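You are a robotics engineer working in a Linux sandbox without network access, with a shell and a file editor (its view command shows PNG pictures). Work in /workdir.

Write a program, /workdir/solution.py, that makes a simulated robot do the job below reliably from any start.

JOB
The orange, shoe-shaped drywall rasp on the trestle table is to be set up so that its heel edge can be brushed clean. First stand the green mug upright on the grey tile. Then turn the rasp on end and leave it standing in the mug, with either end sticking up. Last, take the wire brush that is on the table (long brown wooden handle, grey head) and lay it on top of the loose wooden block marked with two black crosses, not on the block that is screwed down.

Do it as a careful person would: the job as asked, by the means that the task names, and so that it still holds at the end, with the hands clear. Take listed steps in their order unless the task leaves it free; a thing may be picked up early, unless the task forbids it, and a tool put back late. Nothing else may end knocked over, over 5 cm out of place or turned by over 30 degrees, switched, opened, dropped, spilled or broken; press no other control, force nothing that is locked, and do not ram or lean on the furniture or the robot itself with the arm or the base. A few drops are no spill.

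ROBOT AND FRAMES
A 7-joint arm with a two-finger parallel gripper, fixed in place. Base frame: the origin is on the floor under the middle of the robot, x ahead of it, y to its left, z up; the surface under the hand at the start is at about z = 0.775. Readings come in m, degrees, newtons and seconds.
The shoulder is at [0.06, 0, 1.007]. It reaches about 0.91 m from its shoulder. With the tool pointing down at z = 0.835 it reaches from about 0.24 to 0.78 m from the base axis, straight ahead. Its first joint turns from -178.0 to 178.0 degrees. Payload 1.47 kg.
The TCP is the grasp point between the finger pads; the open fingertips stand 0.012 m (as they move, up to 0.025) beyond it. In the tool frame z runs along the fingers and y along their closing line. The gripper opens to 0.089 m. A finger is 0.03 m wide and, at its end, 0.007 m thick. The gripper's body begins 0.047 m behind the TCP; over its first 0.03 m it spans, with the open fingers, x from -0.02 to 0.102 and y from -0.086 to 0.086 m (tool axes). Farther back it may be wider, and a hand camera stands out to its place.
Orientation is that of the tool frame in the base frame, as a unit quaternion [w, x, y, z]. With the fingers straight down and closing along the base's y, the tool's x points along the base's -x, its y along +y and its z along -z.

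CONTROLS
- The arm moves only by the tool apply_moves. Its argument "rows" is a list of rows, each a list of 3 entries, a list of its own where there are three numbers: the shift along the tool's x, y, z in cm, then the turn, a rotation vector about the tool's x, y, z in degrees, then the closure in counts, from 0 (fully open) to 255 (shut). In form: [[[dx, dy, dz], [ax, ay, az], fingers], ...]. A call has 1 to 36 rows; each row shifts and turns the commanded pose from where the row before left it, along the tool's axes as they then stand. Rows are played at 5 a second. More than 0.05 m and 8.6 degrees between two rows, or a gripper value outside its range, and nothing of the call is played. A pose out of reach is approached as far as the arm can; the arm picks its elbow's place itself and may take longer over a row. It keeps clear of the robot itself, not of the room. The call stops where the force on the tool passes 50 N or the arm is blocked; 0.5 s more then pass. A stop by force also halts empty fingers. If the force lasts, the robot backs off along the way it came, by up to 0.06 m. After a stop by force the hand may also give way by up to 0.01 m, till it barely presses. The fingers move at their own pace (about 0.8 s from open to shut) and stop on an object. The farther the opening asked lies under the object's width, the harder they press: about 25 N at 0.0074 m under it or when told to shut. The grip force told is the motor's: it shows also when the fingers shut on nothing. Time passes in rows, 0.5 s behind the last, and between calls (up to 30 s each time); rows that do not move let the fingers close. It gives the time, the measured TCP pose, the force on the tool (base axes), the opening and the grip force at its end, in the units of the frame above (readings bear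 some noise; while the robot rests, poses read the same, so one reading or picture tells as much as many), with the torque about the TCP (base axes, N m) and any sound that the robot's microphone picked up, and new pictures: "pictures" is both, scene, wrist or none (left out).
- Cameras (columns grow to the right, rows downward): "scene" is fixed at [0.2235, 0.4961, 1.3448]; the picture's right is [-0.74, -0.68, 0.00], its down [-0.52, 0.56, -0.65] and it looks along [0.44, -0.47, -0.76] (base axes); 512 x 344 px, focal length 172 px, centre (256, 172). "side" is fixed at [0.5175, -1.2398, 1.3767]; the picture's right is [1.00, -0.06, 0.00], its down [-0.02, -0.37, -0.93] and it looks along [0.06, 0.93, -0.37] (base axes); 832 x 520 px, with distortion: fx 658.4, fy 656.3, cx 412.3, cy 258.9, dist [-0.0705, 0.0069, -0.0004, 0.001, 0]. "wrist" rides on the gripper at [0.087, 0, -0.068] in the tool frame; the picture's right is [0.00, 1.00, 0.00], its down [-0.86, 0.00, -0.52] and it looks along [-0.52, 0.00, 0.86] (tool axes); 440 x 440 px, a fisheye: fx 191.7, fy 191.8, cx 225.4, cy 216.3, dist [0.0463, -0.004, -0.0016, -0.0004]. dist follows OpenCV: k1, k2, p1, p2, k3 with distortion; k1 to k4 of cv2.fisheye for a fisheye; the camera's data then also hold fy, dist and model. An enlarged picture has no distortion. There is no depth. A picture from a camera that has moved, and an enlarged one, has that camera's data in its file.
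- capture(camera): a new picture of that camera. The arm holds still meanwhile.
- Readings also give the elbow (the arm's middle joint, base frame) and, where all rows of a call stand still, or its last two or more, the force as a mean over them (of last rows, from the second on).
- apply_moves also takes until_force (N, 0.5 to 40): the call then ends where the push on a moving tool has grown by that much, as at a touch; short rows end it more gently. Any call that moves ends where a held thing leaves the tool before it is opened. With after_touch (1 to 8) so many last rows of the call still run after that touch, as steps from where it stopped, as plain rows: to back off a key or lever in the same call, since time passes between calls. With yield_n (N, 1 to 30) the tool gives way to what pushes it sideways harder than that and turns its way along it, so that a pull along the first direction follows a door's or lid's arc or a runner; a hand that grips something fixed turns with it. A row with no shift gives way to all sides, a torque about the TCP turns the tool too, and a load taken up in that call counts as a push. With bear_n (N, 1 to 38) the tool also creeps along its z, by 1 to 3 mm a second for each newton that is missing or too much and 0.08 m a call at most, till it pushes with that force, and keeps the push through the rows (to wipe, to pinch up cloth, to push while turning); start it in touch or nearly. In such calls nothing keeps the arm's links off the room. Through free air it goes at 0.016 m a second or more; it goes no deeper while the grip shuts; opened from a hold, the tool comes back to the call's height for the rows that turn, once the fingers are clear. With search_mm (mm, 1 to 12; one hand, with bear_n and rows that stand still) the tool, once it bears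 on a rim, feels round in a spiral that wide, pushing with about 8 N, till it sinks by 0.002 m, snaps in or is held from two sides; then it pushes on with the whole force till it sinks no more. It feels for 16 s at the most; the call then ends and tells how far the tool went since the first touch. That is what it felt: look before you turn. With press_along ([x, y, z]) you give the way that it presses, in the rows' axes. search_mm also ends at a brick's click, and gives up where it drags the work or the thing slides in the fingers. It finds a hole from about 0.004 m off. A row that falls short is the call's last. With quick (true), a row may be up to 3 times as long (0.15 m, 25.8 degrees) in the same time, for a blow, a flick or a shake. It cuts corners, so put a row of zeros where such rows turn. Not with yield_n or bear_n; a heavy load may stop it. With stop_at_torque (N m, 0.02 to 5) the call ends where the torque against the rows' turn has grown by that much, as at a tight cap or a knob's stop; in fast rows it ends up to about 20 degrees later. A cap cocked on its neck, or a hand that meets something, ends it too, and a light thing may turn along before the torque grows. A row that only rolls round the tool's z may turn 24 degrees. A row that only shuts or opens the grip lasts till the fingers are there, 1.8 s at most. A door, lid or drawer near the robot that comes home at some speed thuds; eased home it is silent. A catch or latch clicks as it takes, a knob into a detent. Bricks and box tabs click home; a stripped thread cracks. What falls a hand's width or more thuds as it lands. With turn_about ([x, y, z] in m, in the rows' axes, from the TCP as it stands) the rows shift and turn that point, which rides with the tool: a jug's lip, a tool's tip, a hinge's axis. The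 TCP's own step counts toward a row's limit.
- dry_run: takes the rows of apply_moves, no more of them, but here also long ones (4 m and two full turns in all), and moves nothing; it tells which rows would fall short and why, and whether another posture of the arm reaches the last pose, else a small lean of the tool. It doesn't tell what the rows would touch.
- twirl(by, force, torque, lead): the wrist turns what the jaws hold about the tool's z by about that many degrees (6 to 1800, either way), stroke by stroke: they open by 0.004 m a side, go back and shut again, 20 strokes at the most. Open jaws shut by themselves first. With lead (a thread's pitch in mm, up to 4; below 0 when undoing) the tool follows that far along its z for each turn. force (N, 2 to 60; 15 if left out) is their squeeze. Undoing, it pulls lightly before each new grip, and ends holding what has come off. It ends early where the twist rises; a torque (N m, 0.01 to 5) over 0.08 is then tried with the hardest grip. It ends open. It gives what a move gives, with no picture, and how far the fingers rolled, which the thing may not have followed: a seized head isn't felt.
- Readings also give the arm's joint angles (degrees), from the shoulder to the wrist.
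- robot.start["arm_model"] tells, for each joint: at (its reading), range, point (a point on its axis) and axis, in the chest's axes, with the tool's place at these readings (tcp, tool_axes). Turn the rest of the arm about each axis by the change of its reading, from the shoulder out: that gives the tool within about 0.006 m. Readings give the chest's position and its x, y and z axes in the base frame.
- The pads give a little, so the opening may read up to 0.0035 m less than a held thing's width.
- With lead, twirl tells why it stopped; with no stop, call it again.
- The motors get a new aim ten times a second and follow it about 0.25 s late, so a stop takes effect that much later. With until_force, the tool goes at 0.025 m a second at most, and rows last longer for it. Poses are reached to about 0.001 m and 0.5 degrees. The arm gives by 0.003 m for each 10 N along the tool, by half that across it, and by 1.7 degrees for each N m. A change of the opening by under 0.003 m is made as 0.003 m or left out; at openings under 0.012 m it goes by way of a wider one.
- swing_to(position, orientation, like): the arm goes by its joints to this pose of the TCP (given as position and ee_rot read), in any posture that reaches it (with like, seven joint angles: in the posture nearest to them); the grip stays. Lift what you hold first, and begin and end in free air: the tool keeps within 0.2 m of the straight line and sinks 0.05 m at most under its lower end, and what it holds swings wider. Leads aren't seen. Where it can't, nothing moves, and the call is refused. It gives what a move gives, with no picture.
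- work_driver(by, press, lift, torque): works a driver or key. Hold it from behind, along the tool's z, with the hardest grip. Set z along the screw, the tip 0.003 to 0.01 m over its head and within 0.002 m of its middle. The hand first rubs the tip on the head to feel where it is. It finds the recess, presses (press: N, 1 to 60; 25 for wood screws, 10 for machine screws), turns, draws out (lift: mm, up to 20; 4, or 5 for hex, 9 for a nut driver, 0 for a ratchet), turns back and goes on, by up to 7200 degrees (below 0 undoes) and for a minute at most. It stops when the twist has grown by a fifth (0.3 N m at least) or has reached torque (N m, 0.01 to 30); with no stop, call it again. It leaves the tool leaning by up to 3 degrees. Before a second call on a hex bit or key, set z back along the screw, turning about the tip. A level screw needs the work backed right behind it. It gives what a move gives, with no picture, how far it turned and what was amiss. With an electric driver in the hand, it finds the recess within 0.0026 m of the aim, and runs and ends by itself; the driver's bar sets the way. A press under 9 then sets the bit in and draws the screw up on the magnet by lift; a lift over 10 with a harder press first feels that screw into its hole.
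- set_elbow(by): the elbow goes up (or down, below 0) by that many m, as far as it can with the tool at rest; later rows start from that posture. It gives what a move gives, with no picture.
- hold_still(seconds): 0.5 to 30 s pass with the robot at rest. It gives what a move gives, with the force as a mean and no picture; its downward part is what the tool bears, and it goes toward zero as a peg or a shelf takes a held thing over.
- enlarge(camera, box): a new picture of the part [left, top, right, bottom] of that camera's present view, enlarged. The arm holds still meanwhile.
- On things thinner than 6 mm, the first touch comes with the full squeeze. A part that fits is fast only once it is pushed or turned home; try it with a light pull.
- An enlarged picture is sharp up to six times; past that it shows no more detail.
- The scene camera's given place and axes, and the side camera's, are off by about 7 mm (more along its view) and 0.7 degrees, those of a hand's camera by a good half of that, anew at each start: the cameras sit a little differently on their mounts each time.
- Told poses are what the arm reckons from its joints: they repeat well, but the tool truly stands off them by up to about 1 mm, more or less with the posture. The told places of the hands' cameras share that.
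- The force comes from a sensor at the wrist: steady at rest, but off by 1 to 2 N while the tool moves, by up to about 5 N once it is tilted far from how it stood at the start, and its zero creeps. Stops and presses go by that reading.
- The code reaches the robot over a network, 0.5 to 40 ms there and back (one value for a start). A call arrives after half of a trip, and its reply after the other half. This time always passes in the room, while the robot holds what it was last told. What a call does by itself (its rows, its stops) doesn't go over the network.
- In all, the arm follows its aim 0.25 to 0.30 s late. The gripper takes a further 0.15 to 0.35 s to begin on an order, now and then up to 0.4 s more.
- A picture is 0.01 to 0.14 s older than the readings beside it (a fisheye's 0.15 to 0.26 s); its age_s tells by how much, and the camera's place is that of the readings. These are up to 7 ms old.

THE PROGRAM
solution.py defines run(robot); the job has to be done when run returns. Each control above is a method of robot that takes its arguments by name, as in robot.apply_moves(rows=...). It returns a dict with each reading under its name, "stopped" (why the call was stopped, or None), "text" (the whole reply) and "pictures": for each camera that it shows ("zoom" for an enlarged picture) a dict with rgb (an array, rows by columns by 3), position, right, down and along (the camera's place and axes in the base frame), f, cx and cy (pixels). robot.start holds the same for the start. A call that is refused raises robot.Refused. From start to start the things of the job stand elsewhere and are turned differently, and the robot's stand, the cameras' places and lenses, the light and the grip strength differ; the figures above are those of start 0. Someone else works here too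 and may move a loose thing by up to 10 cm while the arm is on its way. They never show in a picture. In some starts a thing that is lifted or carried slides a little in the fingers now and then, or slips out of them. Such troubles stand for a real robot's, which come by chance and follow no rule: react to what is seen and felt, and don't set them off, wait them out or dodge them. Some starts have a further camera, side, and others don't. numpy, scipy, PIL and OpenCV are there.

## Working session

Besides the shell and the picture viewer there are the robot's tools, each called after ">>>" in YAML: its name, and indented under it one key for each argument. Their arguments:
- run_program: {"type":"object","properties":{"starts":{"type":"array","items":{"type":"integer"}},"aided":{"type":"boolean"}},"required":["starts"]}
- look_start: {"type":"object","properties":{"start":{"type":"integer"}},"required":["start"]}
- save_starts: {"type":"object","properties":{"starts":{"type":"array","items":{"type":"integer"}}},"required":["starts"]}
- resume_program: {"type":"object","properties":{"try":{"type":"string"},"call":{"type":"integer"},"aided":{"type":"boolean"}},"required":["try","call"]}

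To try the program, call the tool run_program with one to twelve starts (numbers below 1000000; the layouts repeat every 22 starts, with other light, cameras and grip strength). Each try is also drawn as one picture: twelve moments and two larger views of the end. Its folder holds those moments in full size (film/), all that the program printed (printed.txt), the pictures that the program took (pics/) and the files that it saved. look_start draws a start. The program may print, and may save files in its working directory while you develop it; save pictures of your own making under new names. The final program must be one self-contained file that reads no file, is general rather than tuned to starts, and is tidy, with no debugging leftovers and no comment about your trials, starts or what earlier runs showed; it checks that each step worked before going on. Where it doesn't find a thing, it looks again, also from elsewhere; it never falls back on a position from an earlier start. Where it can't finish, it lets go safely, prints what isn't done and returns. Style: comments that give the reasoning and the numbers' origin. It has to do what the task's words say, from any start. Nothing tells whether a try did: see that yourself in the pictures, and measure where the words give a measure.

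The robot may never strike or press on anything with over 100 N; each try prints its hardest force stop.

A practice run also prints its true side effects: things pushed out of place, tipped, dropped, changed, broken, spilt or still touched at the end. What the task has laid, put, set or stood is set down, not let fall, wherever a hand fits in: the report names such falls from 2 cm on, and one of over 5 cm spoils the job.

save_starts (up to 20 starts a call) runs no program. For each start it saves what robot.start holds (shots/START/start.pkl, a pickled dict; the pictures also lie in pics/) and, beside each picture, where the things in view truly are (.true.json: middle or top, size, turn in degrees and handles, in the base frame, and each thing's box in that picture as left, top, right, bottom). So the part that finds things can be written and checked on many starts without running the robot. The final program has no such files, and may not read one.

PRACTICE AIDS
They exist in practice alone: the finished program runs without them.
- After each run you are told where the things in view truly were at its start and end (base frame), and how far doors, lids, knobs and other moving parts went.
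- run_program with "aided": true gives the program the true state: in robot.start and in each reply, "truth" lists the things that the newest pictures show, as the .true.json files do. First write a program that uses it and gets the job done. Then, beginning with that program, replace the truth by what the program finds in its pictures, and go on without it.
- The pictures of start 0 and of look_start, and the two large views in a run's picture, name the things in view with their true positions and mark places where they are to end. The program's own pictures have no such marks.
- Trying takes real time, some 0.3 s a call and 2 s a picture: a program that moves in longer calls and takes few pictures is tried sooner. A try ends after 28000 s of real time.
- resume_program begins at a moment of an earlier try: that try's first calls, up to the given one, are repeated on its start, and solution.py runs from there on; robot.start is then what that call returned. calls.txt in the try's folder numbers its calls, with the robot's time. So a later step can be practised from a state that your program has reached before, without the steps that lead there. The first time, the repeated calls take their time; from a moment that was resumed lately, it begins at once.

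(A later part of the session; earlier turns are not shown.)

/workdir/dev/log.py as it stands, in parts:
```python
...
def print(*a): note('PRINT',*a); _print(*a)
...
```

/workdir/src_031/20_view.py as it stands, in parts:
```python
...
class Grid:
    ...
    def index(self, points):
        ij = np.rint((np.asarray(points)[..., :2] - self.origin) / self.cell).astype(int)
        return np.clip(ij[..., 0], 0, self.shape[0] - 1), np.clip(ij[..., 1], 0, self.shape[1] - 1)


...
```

>>> run_program:
  starts: [200,201,202,203,204,205,206,207,208,209,210,211]

```text
start 200: the program ran to its end; ended at 343 s after 199 calls; force stops 0; side effects: none; picture: runs/031_start200/film.png
truly, at the start (base frame, m): mug middle [0.385, -0.148, 0.822], turned 64.0 degrees; floor tile middle [0.672, 0.104, 0.779], turned 26.0 degrees; drywall rasp middle [0.792, -0.027, 0.798], turned 33.0 degrees; wire brush middle [0.204, -0.427, 0.788], turned -43.0 degrees; marked block middle [0.632, -0.656, 0.794], turned -46.0 degrees; carpenter pencil middle [0.417, -0.417, 0.779], turned 45.0 degrees; screw gun middle [0.588, -0.389, 0.809], turned 30.0 degrees; screw gun direction switch middle [0.584, -0.374, 0.812], slid to 0.0 (shut 0.0, open 0.008); screw gun trigger middle [0.607, -0.389, 0.809], slid to -0.0 (shut 0.0, open 0.008); screw gun chuck middle [0.644, -0.295, 0.807], turned to -0.0 degrees (shut 0.0, open 360.0); wire nut middle [0.626, -0.23, 0.788], turned -45.0 degrees; battery pack middle [0.357, -0.597, 0.861], turned -135.0 degrees; chalk line reel middle [0.507, -0.515, 0.792], turned 15.0 degrees; wire nut middle [0.675, -0.244, 0.788], turned -45.0 degrees
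truly, at the end (base frame, m): mug middle [0.649, 0.123, 0.831], turned 149.0 degrees; floor tile middle [0.672, 0.104, 0.779], turned 26.0 degrees; drywall rasp middle [0.663, 0.125, 0.861], turned -72.0 degrees; wire brush middle [0.625, -0.648, 0.826], turned -46.0 degrees; marked block middle [0.632, -0.656, 0.794], turned -46.0 degrees; first cleat screw middle [0.799, -0.12, 0.819], slid to 0.0 (shut 0.0, open 0.01); wire nut middle [0.626, -0.23, 0.788], turned -45.0 degrees; screwdriver middle [0.972, -0.003, 0.787], turned -43.0 degrees; wire nut middle [0.675, -0.244, 0.788], turned -45.0 degrees
truly, parts that move: screw gun direction switch slides from 0 (shut) to 8 (open) mm: 0 at the start, 0 to 0 on the way, 0 at the end; screw gun trigger slides from 0 (shut) to 8 (open) mm: -0 at the start, -0 to -0 on the way, -0 at the end; screw gun chuck turns from 0 (shut) to 360 (open) degrees: -0 at the start, -0 to -0 on the way, -0 at the end; pack six release button turns from 0 (shut) to 12 (open) degrees: -0 at the start, -0 to -0 on the way, -0 at the end; table charger switch turns from 0 (shut) to 52 (open) degrees: -0 at the start, -0 to -0 on the way, -0 at the end; first cleat screw slides from 0 (shut) to 10 (open) mm: 0 at the start, 0 to 0 on the way, 0 at the end; pack five release button turns from 0 (shut) to 12 (open) degrees: -0 at the start, -0 to -0 on the way, -0 at the end; second cleat screw slides from 0 (shut) to 10 (open) mm: 0 at the start, 0 to 0 on the way, 0 at the end

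start 201: the program ran to its end; ended at 412 s after 243 calls; force stops 0; side effects: none; picture: runs/031_start201/film.png
truly, at the start (base frame, m): mug middle [0.374, -0.312, 0.822], turned 119.0 degrees; floor tile middle [0.677, 0.036, 0.779], turned -176.0 degrees; drywall rasp middle [0.898, -0.035, 0.798], turned -40.0 degrees; wire brush middle [0.164, -0.414, 0.788], turned -80.0 degrees; marked block middle [0.595, -0.667, 0.794], turned 122.0 degrees; carpenter pencil middle [0.417, -0.417, 0.779], turned 45.0 degrees
truly, at the end (base frame, m): mug middle [0.661, 0.042, 0.831], turned 155.0 degrees; floor tile middle [0.677, 0.036, 0.779], turned -176.0 degrees; drywall rasp middle [0.675, 0.042, 0.857], turned -73.0 degrees; wire brush middle [0.581, -0.65, 0.826], turned -39.0 degrees; marked block middle [0.595, -0.667, 0.794], turned 122.0 degrees; first cleat screw middle [0.799, -0.12, 0.819], slid to 0.0 (shut 0.0, open 0.01); wire nut middle [0.626, -0.23, 0.788], turned -45.0 degrees; wire nut middle [0.675, -0.244, 0.788], turned -45.0 degrees; screw gun chuck middle [0.644, -0.295, 0.807], turned to -0.0 degrees (shut 0.0, open 360.0); screwdriver middle [0.972, -0.003, 0.787], turned -43.0 degrees; seam tape roll middle [0.955, -0.148, 0.799], turned -45.0 degrees
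truly, parts that move: pack six release button turns from 0 (shut) to 12 (open) degrees: -0 at the start, -0 to -0 on the way, -0 at the end; table charger switch turns from 0 (shut) to 52 (open) degrees: -0 at the start, -0 to -0 on the way, -0 at the end; screw gun direction switch slides from 0 (shut) to 8 (open) mm: 0 at the start, 0 to 0 on the way, 0 at the end; screw gun trigger slides from 0 (shut) to 8 (open) mm: -0 at the start, -0 to -0 on the way, -0 at the end; screw gun chuck turns from 0 (shut) to 360 (open) degrees: -0 at the start, -0 to -0 on the way, -0 at the end; third cleat screw slides from 0 (shut) to 16 (open) mm: -0 at the start, -0 to -0 on the way, -0 at the end; pack five release button turns from 0 (shut) to 12 (open) degrees: -0 at the start, -0 to -0 on the way, -0 at the end; second cleat screw slides from 0 (shut) to 10 (open) mm: 0 at the start, 0 to 0 on the way, 0 at the end
Trying again: the rasp is no longer where it was.
Trying again: the rasp slipped out of the fingers.

start 202: the program ran to its end; ended at 357 s after 203 calls; force stops 0; side effects: none; picture: runs/031_start202/film.png
truly, at the start (base frame, m): mug middle [0.409, -0.197, 0.822], turned -79.0 degrees; floor tile middle [0.716, 0.071, 0.779], turned -17.0 degrees; drywall rasp middle [0.898, -0.035, 0.798], turned -40.0 degrees; wire brush middle [0.139, -0.491, 0.788], turned -80.0 degrees; marked block middle [0.582, -0.681, 0.794], turned -37.0 degrees; carpenter pencil middle [0.417, -0.417, 0.779], turned 45.0 degrees; screw gun middle [0.588, -0.389, 0.809], turned 30.0 degrees; screw gun direction switch middle [0.584, -0.374, 0.812], slid to 0.0 (shut 0.0, open 0.008); battery pack middle [0.357, -0.597, 0.861], turned -135.0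 degrees; screw gun trigger middle [0.607, -0.389, 0.809], slid to -0.0 (shut 0.0, open 0.008); screw gun chuck middle [0.644, -0.295, 0.807], turned to -0.0 degrees (shut 0.0, open 360.0); chalk line reel middle [0.507, -0.515, 0.792], turned 15.0 degrees
truly, at the end (base frame, m): mug middle [0.724, 0.068, 0.831], turned -29.0 degrees; floor tile middle [0.716, 0.071, 0.779], turned -17.0 degrees; drywall rasp middle [0.707, 0.085, 0.857], turned -81.0 degrees; wire brush middle [0.585, -0.679, 0.826], turned -37.0 degrees; marked block middle [0.582, -0.681, 0.794], turned -37.0 degrees; screwdriver middle [0.972, -0.003, 0.787], turned -43.0 degrees; wire nut middle [0.626, -0.23, 0.788], turned -45.0 degrees; wire nut middle [0.675, -0.244, 0.788], turned -45.0 degrees; screw gun chuck middle [0.644, -0.295, 0.807], turned to -0.0 degrees (shut 0.0, open 360.0); seam tape roll middle [0.955, -0.148, 0.799], turned -45.0 degrees
truly, parts that move: screw gun direction switch slides from 0 (shut) to 8 (open) mm: 0 at the start, 0 to 0 on the way, 0 at the end; screw gun trigger slides from 0 (shut) to 8 (open) mm: -0 at the start, -0 to -0 on the way, -0 at the end; screw gun chuck turns from 0 (shut) to 360 (open) degrees: -0 at the start, -0 to -0 on the way, -0 at the end; pack six release button turns from 0 (shut) to 12 (open) degrees: -0 at the start, -0 to -0 on the way, -0 at the end; table charger switch turns from 0 (shut) to 52 (open) degrees: -0 at the start, -0 to -0 on the way, -0 at the end; third cleat screw slides from 0 (shut) to 16 (open) mm: -0 at the start, -0 to -0 on the way, -0 at the end; pack five release button turns from 0 (shut) to 12 (open) degrees: -0 at the start, -0 to -0 on the way, -0 at the end; first cleat screw slides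 from 0 (shut) to 10 (open) mm: 0 at the start, 0 to 0 on the way, 0 at the end

start 203: the program ran to its end; ended at 441 s after 263 calls; force stops 0; side effects: none; picture: runs/031_start203/film.png
truly, at the start (base frame, m): mug middle [0.497, 0.184, 0.822], turned -177.0 degrees; floor tile middle [0.484, 0.416, 0.779], turned -173.0 degrees; drywall rasp middle [0.591, 0.603, 0.798], turned -4.0 degrees; wire brush middle [0.526, -0.278, 0.788], turned 66.0 degrees; marked block middle [0.925, -0.023, 0.794], turned -4.0 degrees; battery pack middle [0.675, -0.17, 0.861], turned -90.0 degrees; carpenter pencil middle [0.59, 0.0, 0.779], turned 90.0 degrees
truly, at the end (base frame, m): mug middle [0.467, 0.403, 0.831], turned -152.0 degrees; floor tile middle [0.484, 0.416, 0.779], turned -173.0 degrees; drywall rasp middle [0.476, 0.408, 0.857], turned 38.0 degrees; wire brush middle [0.902, -0.018, 0.826], turned -4.0 degrees; marked block middle [0.925, -0.023, 0.794], turned -4.0 degrees; second cleat screw middle [0.65, 0.43, 0.819], slid to 0.0 (shut 0.0, open 0.01); wire nut middle [0.605, 0.28, 0.788], turned 0.0 degrees; first cleat screw middle [0.65, 0.48, 0.819], slid to 0.0 (shut 0.0, open 0.01); wire nut middle [0.65, 0.305, 0.788], turned 0.0 degrees; screw gun chuck middle [0.664, 0.246, 0.807], turned to -0.0 degrees (shut 0.0, open 360.0); screw gun direction switch middle [0.678, 0.148, 0.812], slid to 0.0 (shut 0.0, open 0.008); screw gun middle [0.691, 0.141, 0.809], turned 75.0 degrees; screw gun trigger middle [0.704, 0.154, 0.809], slid to -0.0 (shut 0.0, open 0.008); single wall box middle [0.79, 0.35, 0.81], turned 10.0 degrees
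truly, parts that move: pack six release button turns from 0 (shut) to 12 (open) degrees: -0 at the start, -0 to -0 on the way, -0 at the end; table charger switch turns from 0 (shut) to 52 (open) degrees: -0 at the start, -0 to -0 on the way, -0 at the end; screw gun direction switch slides from 0 (shut) to 8 (open) mm: 0 at the start, 0 to 0 on the way, 0 at the end; screw gun trigger slides from 0 (shut) to 8 (open) mm: -0 at the start, -0 to -0 on the way, -0 at the end; screw gun chuck turns from 0 (shut) to 360 (open) degrees: -0 at the start, -0 to -0 on the way, -0 at the end; third cleat screw slides from 0 (shut) to 16 (open) mm: -0 at the start, -0 to -0 on the way, -0 at the end; first cleat screw slides from 0 (shut) to 10 (open) mm: 0 at the start, 0 to 0 on the way, 0 at the end; second cleat screw slides from 0 (shut) to 10 (open) mm: 0 at the start, 0 to 0 on the way, 0 at the end
Trying again: the rasp slipped out of the fingers.
Trying again: the rasp could not be set down at the mug.
Trying again: the brush slipped out of the fingers.

start 204: the program ran to its end; ended at 390 s after 226 calls; force stops 0; side effects: none; picture: runs/031_start204/film.png
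truly, at the start (base frame, m): mug middle [0.389, -0.141, 0.822], turned 2.0 degrees; floor tile middle [0.532, -0.038, 0.779], turned -151.0 degrees; drywall rasp middle [0.863, 0.007, 0.798], turned 134.0 degrees; wire brush middle [0.304, -0.27, 0.788], turned 109.0 degrees; marked block middle [0.615, -0.629, 0.794], turned -35.0 degrees; carpenter pencil middle [0.417, -0.417, 0.779], turned 45.0 degrees; screw gun middle [0.588, -0.389, 0.809], turned 30.0 degrees; screw gun direction switch middle [0.584, -0.374, 0.812], slid to 0.0 (shut 0.0, open 0.008); battery pack middle [0.357, -0.597, 0.861], turned -135.0 degrees; screw gun trigger middle [0.607, -0.389, 0.809], slid to -0.0 (shut 0.0, open 0.008); screw gun chuck middle [0.644, -0.295, 0.807], turned to -0.0 degrees (shut 0.0, open 360.0); chalk line reel middle [0.507, -0.515, 0.792], turned 15.0 degrees; wire nut middle [0.626, -0.23, 0.788], turned -45.0 degrees; pack six release button middle [0.317, -0.638, 0.86], turned to -0.0 degrees (shut 0.0, open 12.0)
truly, at the end (base frame, m): mug middle [0.55, -0.035, 0.831], turned 17.0 degrees; floor tile middle [0.532, -0.038, 0.779], turned -151.0 degrees; drywall rasp middle [0.531, -0.051, 0.855], turned -98.0 degrees; wire brush middle [0.627, -0.636, 0.826], turned 155.0 degrees; marked block middle [0.615, -0.629, 0.794], turned -35.0 degrees; wire nut middle [0.626, -0.23, 0.788], turned -45.0 degrees; third cleat screw middle [0.728, -0.191, 0.808], slid to -0.0 (shut 0.0, open 0.016); wire nut middle [0.675, -0.244, 0.788], turned -45.0 degrees; second cleat screw middle [0.764, -0.155, 0.819], slid to 0.0 (shut 0.0, open 0.01); screw gun chuck middle [0.644, -0.295, 0.807], turned to -0.0 degrees (shut 0.0, open 360.0); first cleat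 screw middle [0.799, -0.12, 0.819], slid to 0.0 (shut 0.0, open 0.01); screw gun middle [0.588, -0.389, 0.809], turned 30.0 degrees; screw gun direction switch middle [0.584, -0.374, 0.812], slid to 0.0 (shut 0.0, open 0.008); screw gun trigger middle [0.607, -0.389, 0.809], slid to -0.0 (shut 0.0, open 0.008)
truly, parts that move: screw gun direction switch slides from 0 (shut) to 8 (open) mm: 0 at the start, 0 to 0 on the way, 0 at the end; screw gun trigger slides from 0 (shut) to 8 (open) mm: -0 at the start, -0 to -0 on the way, -0 at the end; screw gun chuck turns from 0 (shut) to 360 (open) degrees: -0 at the start, -0 to -0 on the way, -0 at the end; pack six release button turns from 0 (shut) to 12 (open) degrees: -0 at the start, -0 to -0 on the way, -0 at the end; table charger switch turns from 0 (shut) to 52 (open) degrees: -0 at the start, -0 to -0 on the way, -0 at the end; third cleat screw slides from 0 (shut) to 16 (open) mm: -0 at the start, -0 to -0 on the way, -0 at the end; pack five release button turns from 0 (shut) to 12 (open) degrees: -0 at the start, -0 to -0 on the way, -0 at the end; first cleat screw slides from 0 (shut) to 10 (open) mm: 0 at the start, 0 to 0 on the way, 0 at the end
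Trying again: the rasp slipped out of the fingers.
Trying again: the rasp slipped out of the fingers.

start 205: the program ran to its end; ended at 293 s after 172 calls; force stops 0; side effects: none; picture: runs/031_start205/film.png
truly, at the start (base frame, m): mug middle [0.395, 0.204, 0.822], turned -124.0 degrees; floor tile middle [0.415, 0.545, 0.779], turned 91.0 degrees; drywall rasp middle [0.635, 0.582, 0.798], turned -177.0 degrees; wire brush middle [0.425, 0.061, 0.788], turned -171.0 degrees; marked block middle [0.941, -0.031, 0.794], turned 171.0 degrees
truly, at the end (base frame, m): mug middle [0.413, 0.528, 0.831], turned -99.0 degrees; floor tile middle [0.415, 0.545, 0.779], turned 91.0 degrees; drywall rasp middle [0.424, 0.537, 0.855], turned -49.0 degrees; wire brush middle [0.919, -0.025, 0.826], turned -150.0 degrees; marked block middle [0.941, -0.031, 0.794], turned 171.0 degrees; first cleat screw middle [0.65, 0.48, 0.819], slid to 0.0 (shut 0.0, open 0.01); wire nut middle [0.605, 0.28, 0.788], turned 0.0 degrees; screwdriver middle [0.69, 0.685, 0.787], turned 2.0 degrees; wire nut middle [0.65, 0.305, 0.788], turned 0.0 degrees; screw gun chuck middle [0.664, 0.246, 0.807], turned to -0.0 degrees (shut 0.0, open 360.0)
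truly, parts that move: screw gun chuck turns from 0 (shut) to 360 (open) degrees: -0 at the start, -0 to -0 on the way, -0 at the end; third cleat screw slides from 0 (shut) to 16 (open) mm: -0 at the start, -0 to -0 on the way, -0 at the end; screw gun direction switch slides from 0 (shut) to 8 (open) mm: 0 at the start, 0 to 0 on the way, 0 at the end; screw gun trigger slides from 0 (shut) to 8 (open) mm: -0 at the start, -0 to -0 on the way, -0 at the end; pack six release button turns from 0 (shut) to 12 (open) degrees: -0 at the start, -0 to -0 on the way, -0 at the end; table charger switch turns from 0 (shut) to 52 (open) degrees: -0 at the start, -0 to -0 on the way, -0 at the end; pack five release button turns from 0 (shut) to 12 (open) degrees: -0 at the start, -0 to -0 on the way, -0 at the end; first cleat screw slides from 0 (shut) to 10 (open) mm: 0 at the start, 0 to 0 on the way, 0 at the end

start 206: the program ran to its end; ended at 302 s after 181 calls; force stops 0; side effects: none; picture: runs/031_start206/film.png
truly, at the start (base frame, m): mug middle [0.41, 0.268, 0.822], turned -72.0 degrees; floor tile middle [0.433, 0.506, 0.779], turned -32.0 degrees; drywall rasp middle [0.618, 0.596, 0.798], turned -143.0 degrees; wire brush middle [0.442, -0.028, 0.788], turned -118.0 degrees; marked block middle [0.882, -0.063, 0.794], turned -11.0 degrees; wire nut middle [0.605, 0.28, 0.788], turned 0.0 degrees; screw gun chuck middle [0.664, 0.246, 0.807], turned to -0.0 degrees (shut 0.0, open 360.0); wire nut middle [0.65, 0.305, 0.788], turned 0.0 degrees; screw gun direction switch middle [0.678, 0.148, 0.812], slid to 0.0 (shut 0.0, open 0.008); screw gun middle [0.691, 0.141, 0.809], turned 75.0 degrees; second cleat screw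 middle [0.65, 0.43, 0.819], slid to 0.0 (shut 0.0, open 0.01); screw gun trigger middle [0.704, 0.154, 0.809], slid to -0.0 (shut 0.0, open 0.008); first cleat screw middle [0.65, 0.48, 0.819], slid to 0.0 (shut 0.0, open 0.01); carpenter pencil middle [0.59, 0.0, 0.779], turned 90.0 degrees; single wall box middle [0.79, 0.35, 0.81], turned 10.0 degrees
truly, at the end (base frame, m): mug middle [0.419, 0.482, 0.831], turned -100.0 degrees; floor tile middle [0.433, 0.506, 0.779], turned -32.0 degrees; drywall rasp middle [0.43, 0.492, 0.861], turned 130.0 degrees; wire brush middle [0.886, -0.061, 0.826], turned 169.0 degrees; marked block middle [0.882, -0.063, 0.794], turned -11.0 degrees; second cleat screw middle [0.65, 0.43, 0.819], slid to 0.0 (shut 0.0, open 0.01); first cleat screw middle [0.65, 0.48, 0.819], slid to 0.0 (shut 0.0, open 0.01); wire nut middle [0.605, 0.28, 0.788], turned 0.0 degrees; wire nut middle [0.65, 0.305, 0.788], turned 0.0 degrees; screw gun chuck middle [0.664, 0.246, 0.807], turned to -0.0 degrees (shut 0.0, open 360.0); screwdriver middle [0.69, 0.685, 0.787], turned 2.0 degrees
truly, parts that move: screw gun chuck turns from 0 (shut) to 360 (open) degrees: -0 at the start, -0 to -0 on the way, -0 at the end; screw gun direction switch slides from 0 (shut) to 8 (open) mm: 0 at the start, 0 to 0 on the way, 0 at the end; second cleat screw slides from 0 (shut) to 10 (open) mm: 0 at the start, 0 to 0 on the way, 0 at the end; screw gun trigger slides from 0 (shut) to 8 (open) mm: -0 at the start, -0 to -0 on the way, -0 at the end; first cleat screw slides from 0 (shut) to 10 (open) mm: 0 at the start, 0 to 0 on the way, 0 at the end; third cleat screw slides from 0 (shut) to 16 (open) mm: -0 at the start, -0 to -0 on the way,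 -0 at the end; pack six release button turns from 0 (shut) to 12 (open) degrees: -0 at the start, -0 to -0 on the way, -0 at the end; table charger switch turns from 0 (shut) to 52 (open) degrees: -0 at the start, -0 to -0 on the way, -0 at the end
Trying again: the mug slipped out of the fingers.
Trying again: the rasp is no longer where it was.

start 207: the program ran to its end; ended at 304 s after 173 calls; force stops 0; side effects: none; picture: runs/031_start207/film.png
truly, at the start (base frame, m): mug middle [0.415, -0.311, 0.822], turned 50.0 degrees; floor tile middle [0.672, 0.132, 0.779], turned 56.0 degrees; drywall rasp middle [0.824, -0.01, 0.798], turned -41.0 degrees; wire brush middle [0.151, -0.401, 0.788], turned -170.0 degrees; marked block middle [0.615, -0.629, 0.794], turned -35.0 degrees
truly, at the end (base frame, m): mug middle [0.646, 0.147, 0.831], turned 150.0 degrees; floor tile middle [0.672, 0.132, 0.779], turned 56.0 degrees; drywall rasp middle [0.661, 0.127, 0.862], turned -87.0 degrees; wire brush middle [0.631, -0.635, 0.826], turned 146.0 degrees; marked block middle [0.615, -0.629, 0.794], turned -35.0 degrees; first cleat screw middle [0.799, -0.12, 0.819], slid to 0.0 (shut 0.0, open 0.01); screwdriver middle [0.972, -0.003, 0.787], turned -43.0 degrees; wire nut middle [0.626, -0.23, 0.788], turned -45.0 degrees; wire nut middle [0.675, -0.244, 0.788], turned -45.0 degrees
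truly, parts that move: pack six release button turns from 0 (shut) to 12 (open) degrees: -0 at the start, -0 to -0 on the way, -0 at the end; table charger switch turns from 0 (shut) to 52 (open) degrees: -0 at the start, -0 to -0 on the way, -0 at the end; screw gun direction switch slides from 0 (shut) to 8 (open) mm: 0 at the start, 0 to 0 on the way, 0 at the end; screw gun trigger slides from 0 (shut) to 8 (open) mm: -0 at the start, -0 to -0 on the way, -0 at the end; screw gun chuck turns from 0 (shut) to 360 (open) degrees: -0 at the start, -0 to -0 on the way, -0 at the end; third cleat screw slides from 0 (shut) to 16 (open) mm: -0 at the start, -0 to -0 on the way, -0 at the end; pack five release button turns from 0 (shut) to 12 (open) degrees: -0 at the start, -0 to -0 on the way, -0 at the end; first cleat screw slides from 0 (shut) to 10 (open) mm: 0 at the start, 0 to 0 on the way, 0 at the end

start 208: the program ran to its end; ended at 289 s after 167 calls; force stops 0; side effects: none; picture: runs/031_start208/film.png
truly, at the start (base frame, m): mug middle [0.422, -0.13, 0.822], turned -92.0 degrees; floor tile middle [0.546, 0.004, 0.779], turned -43.0 degrees; drywall rasp middle [0.838, -0.029, 0.798], turned -35.0 degrees; wire brush middle [0.163, -0.501, 0.788], turned 87.0 degrees; marked block middle [0.606, -0.661, 0.794], turned 142.0 degrees; carpenter pencil middle [0.417, -0.417, 0.779], turned 45.0 degrees; screw gun middle [0.588, -0.389, 0.809], turned 30.0 degrees; screw gun direction switch middle [0.584, -0.375, 0.812], slid to 0.0 (shut 0.0, open 0.008); wire nut middle [0.626, -0.23, 0.788], turned -45.0 degrees; screw gun chuck middle [0.643, -0.295, 0.807], turned to -0.0 degrees (shut 0.0, open 360.0); screw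 gun trigger middle [0.607, -0.389, 0.809], slid to -0.0 (shut 0.0, open 0.008); wire nut middle [0.675, -0.244, 0.788], turned -45.0 degrees
truly, at the end (base frame, m): mug middle [0.56, -0.007, 0.831], turned -33.0 degrees; floor tile middle [0.546, 0.004, 0.779], turned -43.0 degrees; drywall rasp middle [0.544, -0.005, 0.857], turned 84.0 degrees; wire brush middle [0.609, -0.664, 0.826], turned 142.0 degrees; marked block middle [0.606, -0.661, 0.794], turned 142.0 degrees; wire nut middle [0.626, -0.23, 0.788], turned -45.0 degrees; second cleat screw middle [0.764, -0.156, 0.819], slid to 0.0 (shut 0.0, open 0.01); wire nut middle [0.675, -0.244, 0.788], turned -45.0 degrees; first cleat screw middle [0.799, -0.12, 0.819], slid to 0.0 (shut 0.0, open 0.01); screw gun chuck middle [0.643, -0.295, 0.807], turned to -0.0 degrees (shut 0.0, open 360.0)
truly, parts that move: screw gun direction switch slides from 0 (shut) to 8 (open) mm: 0 at the start, 0 to 0 on the way, 0 at the end; screw gun chuck turns from 0 (shut) to 360 (open) degrees: -0 at the start, -0 to -0 on the way, -0 at the end; screw gun trigger slides from 0 (shut) to 8 (open) mm: -0 at the start, -0 to -0 on the way, -0 at the end; pack six release button turns from 0 (shut) to 12 (open) degrees: -0 at the start, -0 to -0 on the way, -0 at the end; table charger switch turns from 0 (shut) to 52 (open) degrees: -0 at the start, -0 to -0 on the way, -0 at the end; first cleat screw slides from 0 (shut) to 10 (open) mm: 0 at the start, 0 to 0 on the way, 0 at the end; second cleat screw slides from 0 (shut) to 10 (open) mm: 0 at the start, 0 to 0 on the way, 0 at the end; pack five release button turns from 0 (shut) to 12 (open) degrees: -0 at the start, -0 to -0 on the way, -0 at the end

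start 209: the program ran to its end; ended at 298 s after 177 calls; force stops 0; side effects: none; picture: runs/031_start209/film.png
truly, at the start (base frame, m): mug middle [0.311, -0.245, 0.822], turned 71.0 degrees; floor tile middle [0.556, -0.136, 0.779], turned 140.0 degrees; drywall rasp middle [0.898, -0.035, 0.798], turned -40.0 degrees; wire brush middle [0.187, -0.437, 0.788], turned -160.0 degrees; marked block middle [0.615, -0.629, 0.794], turned -35.0 degrees; carpenter pencil middle [0.417, -0.417, 0.779], turned 45.0 degrees; screw gun middle [0.588, -0.389, 0.809], turned 30.0 degrees; screw gun direction switch middle [0.584, -0.375, 0.812], slid to 0.0 (shut 0.0, open 0.008)
truly, at the end (base frame, m): mug middle [0.545, -0.123, 0.831], turned 126.0 degrees; floor tile middle [0.556, -0.136, 0.779], turned 140.0 degrees; drywall rasp middle [0.555, -0.145, 0.857], turned 82.0 degrees; wire brush middle [0.619, -0.631, 0.826], turned 145.0 degrees; marked block middle [0.615, -0.629, 0.794], turned -35.0 degrees; wire nut middle [0.626, -0.23, 0.788], turned -45.0 degrees; screw gun chuck middle [0.643, -0.295, 0.807], turned to -0.0 degrees (shut 0.0, open 360.0); wire nut middle [0.675, -0.244, 0.788], turned -45.0 degrees; second cleat screw middle [0.764, -0.156, 0.819], slid to 0.0 (shut 0.0, open 0.01); screw gun direction switch middle [0.584, -0.375, 0.812], slid to 0.0 (shut 0.0, open 0.008); screw gun middle [0.588, -0.389, 0.809], turned 30.0 degrees; screw gun trigger middle [0.607, -0.389, 0.809], slid to -0.0 (shut 0.0, open 0.008); first cleat screw middle [0.799, -0.12, 0.819], slid to 0.0 (shut 0.0, open 0.01); carpenter pencil middle [0.417, -0.417, 0.779], turned 45.0 degrees; single wall box middle [0.806, -0.311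, 0.81], turned -35.0 degrees
truly, parts that move: screw gun direction switch slides from 0 (shut) to 8 (open) mm: 0 at the start, 0 to 0 on the way, 0 at the end; pack six release button turns from 0 (shut) to 12 (open) degrees: -0 at the start, -0 to -0 on the way, -0 at the end; table charger switch turns from 0 (shut) to 52 (open) degrees: -0 at the start, -0 to -0 on the way, -0 at the end; screw gun trigger slides from 0 (shut) to 8 (open) mm: -0 at the start, -0 to -0 on the way, -0 at the end; screw gun chuck turns from 0 (shut) to 360 (open) degrees: -0 at the start, -0 to -0 on the way, -0 at the end; third cleat screw slides from 0 (shut) to 16 (open) mm: -0 at the start, -0 to -0 on the way, -0 at the end; pack five release button turns from 0 (shut) to 12 (open) degrees: -0 at the start, -0 to -0 on the way, -0 at the end; second cleat screw slides from 0 (shut) to 10 (open) mm: 0 at the start, 0 to 0 on the way, 0 at the end

start 210: the program ran to its end; ended at 329 s after 202 calls; force stops 0; side effects: none; picture: runs/031_start210/film.png
truly, at the start (base frame, m): mug middle [0.492, 0.146, 0.822], turned 71.0 degrees; floor tile middle [0.393, 0.539, 0.779], turned 1.0 degrees; drywall rasp middle [0.607, 0.601, 0.798], turned 32.0 degrees; wire brush middle [0.438, -0.11, 0.788], turned 140.0 degrees; marked block middle [0.88, -0.01, 0.794], turned 10.0 degrees; carpenter pencil middle [0.59, 0.0, 0.779], turned 90.0 degrees
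truly, at the end (base frame, m): mug middle [0.392, 0.558, 0.831], turned 97.0 degrees; floor tile middle [0.393, 0.539, 0.779], turned 1.0 degrees; drywall rasp middle [0.399, 0.534, 0.857], turned 135.0 degrees; wire brush middle [0.896, -0.005, 0.826], turned -170.0 degrees; marked block middle [0.88, -0.01, 0.794], turned 10.0 degrees; first cleat screw middle [0.65, 0.48, 0.819], slid to 0.0 (shut 0.0, open 0.01); second cleat screw middle [0.65, 0.43, 0.819], slid to 0.0 (shut 0.0, open 0.01); wire nut middle [0.605, 0.28, 0.788], turned 0.0 degrees; screwdriver middle [0.69, 0.685, 0.787], turned 2.0 degrees; wire nut middle [0.65, 0.305, 0.788], turned 0.0 degrees
truly, parts that move: screw gun chuck turns from 0 (shut) to 360 (open) degrees: -0 at the start, -0 to -0 on the way, -0 at the end; third cleat screw slides from 0 (shut) to 16 (open) mm: -0 at the start, -0 to -0 on the way, -0 at the end; screw gun direction switch slides from 0 (shut) to 8 (open) mm: 0 at the start, 0 to 0 on the way, 0 at the end; screw gun trigger slides from 0 (shut) to 8 (open) mm: -0 at the start, -0 to -0 on the way, -0 at the end; pack six release button turns from 0 (shut) to 12 (open) degrees: -0 at the start, -0 to -0 on the way, -0 at the end; table charger switch turns from 0 (shut) to 52 (open) degrees: -0 at the start, -0 to -0 on the way, -0 at the end; pack five release button turns from 0 (shut) to 12 (open) degrees: -0 at the start, -0 to -0 on the way, -0 at the end; first cleat screw slides from 0 (shut) to 10 (open) mm: 0 at the start, 0 to 0 on the way, 0 at the end
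Trying again: the mug slipped out of the fingers.
Trying again: the mug is no longer where it was.

start 211: the program ran to its end; ended at 299 s after 177 calls; force stops 0; side effects: none; picture: runs/031_start211/film.png
truly, at the start (base frame, m): mug middle [0.35, -0.174, 0.822], turned -169.0 degrees; floor tile middle [0.648, 0.091, 0.779], turned 47.0 degrees; drywall rasp middle [0.845, -0.003, 0.798], turned 154.0 degrees; wire brush middle [0.204, -0.4, 0.788], turned 77.0 degrees; marked block middle [0.56, -0.681, 0.794], turned 133.0 degrees
truly, at the end (base frame, m): mug middle [0.634, 0.079, 0.831], turned -139.0 degrees; floor tile middle [0.648, 0.091, 0.779], turned 47.0 degrees; drywall rasp middle [0.647, 0.079, 0.855], turned -92.0 degrees; wire brush middle [0.562, -0.686, 0.826], turned 134.0 degrees; marked block middle [0.56, -0.681, 0.794], turned 133.0 degrees; first cleat screw middle [0.799, -0.12, 0.819], slid to 0.0 (shut 0.0, open 0.01); second cleat screw middle [0.764, -0.155, 0.819], slid to 0.0 (shut 0.0, open 0.01); wire nut middle [0.626, -0.23, 0.788], turned -45.0 degrees; wire nut middle [0.675, -0.244, 0.788], turned -45.0 degrees; screwdriver middle [0.972, -0.003, 0.787], turned -43.0 degrees; screw gun chuck middle [0.644, -0.295, 0.807], turned to -0.0 degrees (shut 0.0, open 360.0)
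truly, parts that move: pack six release button turns from 0 (shut) to 12 (open) degrees: -0 at the start, -0 to -0 on the way, -0 at the end; table charger switch turns from 0 (shut) to 52 (open) degrees: -0 at the start, -0 to -0 on the way, -0 at the end; screw gun direction switch slides from 0 (shut) to 8 (open) mm: 0 at the start, 0 to 0 on the way, 0 at the end; screw gun trigger slides from 0 (shut) to 8 (open) mm: -0 at the start, -0 to -0 on the way, -0 at the end; screw gun chuck turns from 0 (shut) to 360 (open) degrees: -0 at the start, -0 to -0 on the way, -0 at the end; third cleat screw slides from 0 (shut) to 16 (open) mm: -0 at the start, -0 to -0 on the way, -0 at the end; pack five release button turns from 0 (shut) to 12 (open) degrees: -0 at the start, -0 to -0 on the way, -0 at the end; first cleat screw slides from 0 (shut) to 10 (open) mm: 0 at the start, 0 to 0 on the way, 0 at the end
```

View /workdir/runs/031_start203/film.png

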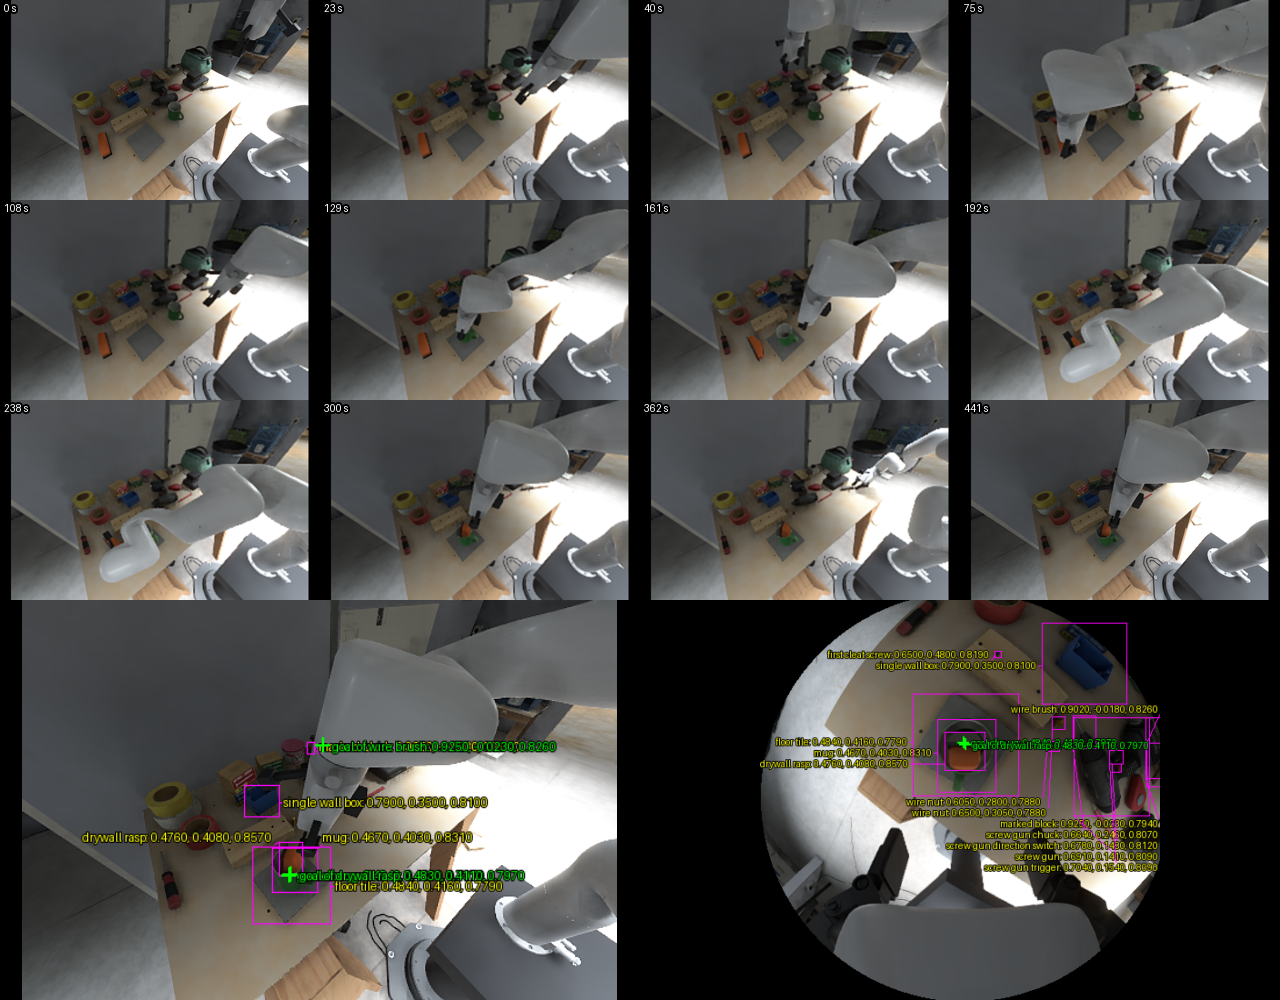

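View /workdir/runs/031_start207/film.png

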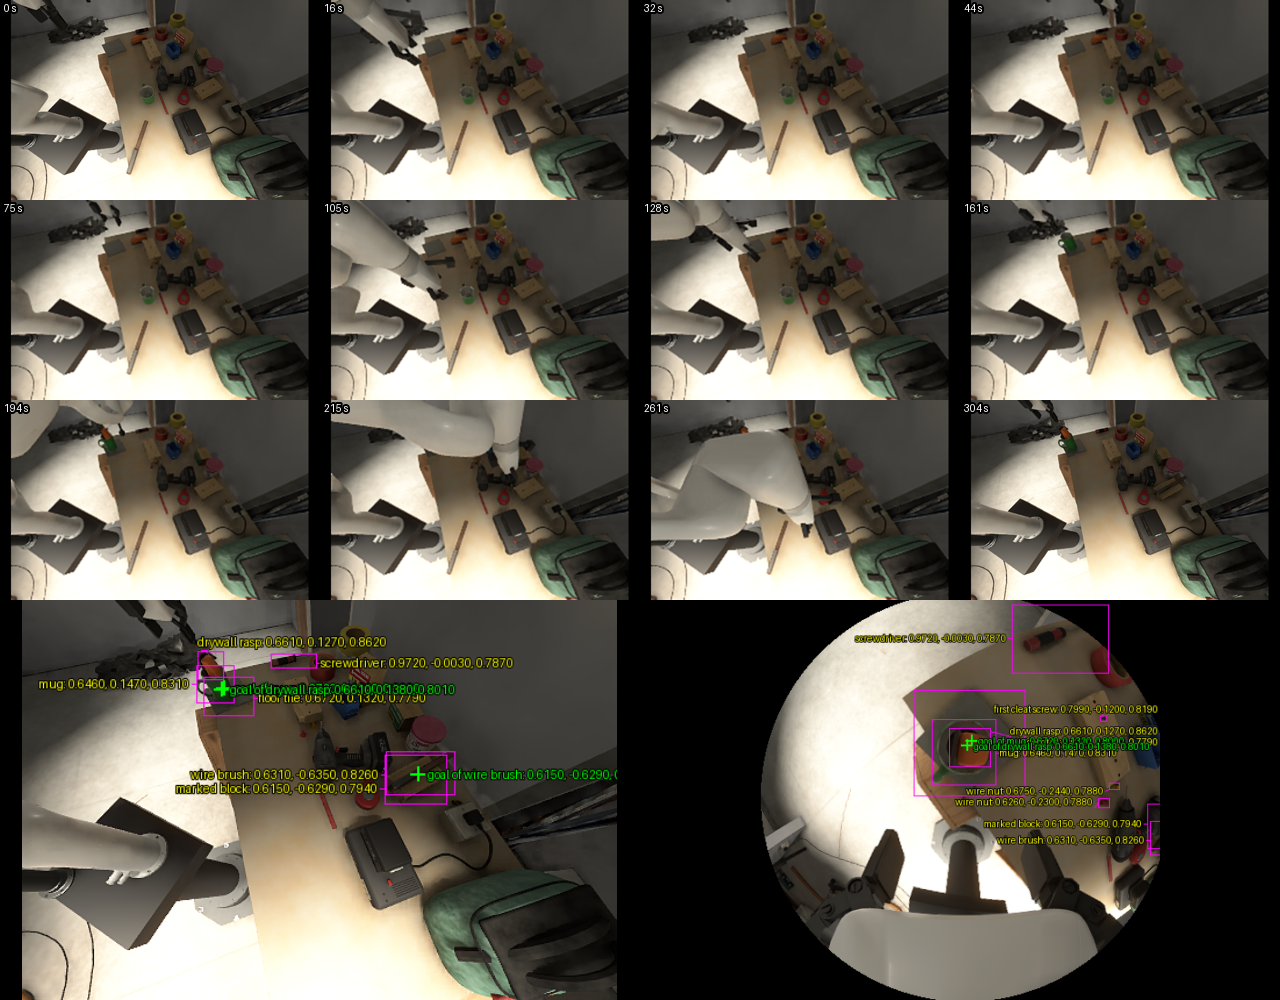

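```bash
cd /workdir; ls runs/031_start203 runs/031_start203/film; ls runs/031_start203/pics | tail -3; cat runs/031_start203/calls.txt | sed -n 115,185p | cut -c1-110
```

```text
runs/031_start203:
calls.txt
film
film.png
pics
printed.txt
solution.py

runs/031_start203/film:
00_0s.png
01_23s.png
02_40s.png
03_75s.png
04_108s.png
05_129s.png
06_161s.png
07_192s.png
08_238s.png
09_300s.png
10_362s.png
11_441s.png
298_wrist.png
302_wrist.json
302_wrist.png
115 171.9 s apply_moves
116 171.9 s capture
117 173.8 s apply_moves
118 173.9 s capture
119 176.0 s apply_moves
120 176.0 s capture
121 181.1 s dry_run
122 182.6 s apply_moves
123 186.0 s apply_moves
124 186.0 s capture
125 189.8 s apply_moves
126 189.8 s capture
127 191.6 s apply_moves
128 193.1 s apply_moves
129 193.3 s dry_run
130 200.0 s apply_moves
131 200.0 s capture
132 202.4 s apply_moves
133 203.8 s apply_moves
134 204.0 s dry_run
135 205.5 s apply_moves
136 205.5 s capture
137 207.7 s apply_moves
138 209.0 s apply_moves
139 209.2 s dry_run
140 211.4 s apply_moves
141 211.4 s capture
142 213.6 s apply_moves
143 214.9 s apply_moves
144 215.1 s dry_run
145 217.9 s apply_moves
146 217.9 s capture
147 220.0 s apply_moves
148 221.3 s apply_moves
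149 221.5 s dry_run
150 224.1 s apply_moves
151 224.1 s capture
152 226.1 s apply_moves
153 227.4 s apply_moves
154 234.6 s apply_moves
155 238.2 s apply_moves
156 239.7 s apply_moves
157 241.4 s apply_moves
158 244.8 s apply_moves
159 246.5 s apply_moves
160 246.5 s capture
161 248.4 s apply_moves
162 248.4 s capture
163 250.6 s apply_moves
164 250.6 s capture
165 252.6 s apply_moves
166 252.6 s capture
167 254.8 s apply_moves
168 254.8 s capture
169 259.8 s dry_run
170 261.6 s apply_moves
171 264.3 s apply_moves
172 264.3 s capture
173 268.1 s apply_moves
174 268.1 s capture
175 269.9 s apply_moves
176 271.4 s apply_moves
177 271.6 s dry_run
178 278.4 s apply_moves
179 278.4 s capture
180 283.8 s apply_moves
181 285.9 s apply_moves
182 287.6 s apply_moves
183 289.4 s apply_moves
184 296.7 s apply_moves
185 298.4 s apply_moves
```

```bash
cd /workdir && python3 - <<'E'
import glob,cv2,numpy as np
fs=sorted(glob.glob('runs/031_start203/pics/*_wrist.png'))
calls=[l.split() for l in open('runs/031_start203/calls.txt')]
caps=[int(c[0]) for c in calls if c[-1]=='capture']
print(len(fs),len(caps), fs[:3])
off=len(fs)-len(caps)
want=[120,124,126,131,136,141,160,174,179]
ims=[]
for w in want:
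    im=cv2.imread(fs[off+caps.index(w)]); im=np.uint8(255*(im/255)**0.7)
    cv2.putText(im,str(w),(5,25),0,0.8,(0,255,255),2); ims.append(im); print(w,fs[off+caps.index(w)])
cv2.imwrite('v/a.png',np.vstack([np.hstack(ims[i:i+3]) for i in (0,3,6)]))
E
```

```text
90 89 ['runs/031_start203/pics/000_wrist.png', 'runs/031_start203/pics/004_wrist.png', 'runs/031_start203/pics/007_wrist.png']
120 runs/031_start203/pics/143_wrist.png
124 runs/031_start203/pics/148_wrist.png
126 runs/031_start203/pics/150_wrist.png
131 runs/031_start203/pics/156_wrist.png
136 runs/031_start203/pics/162_wrist.png
141 runs/031_start203/pics/167_wrist.png
160 runs/031_start203/pics/189_wrist.png
174 runs/031_start203/pics/205_wrist.png
179 runs/031_start203/pics/210_wrist.png
```

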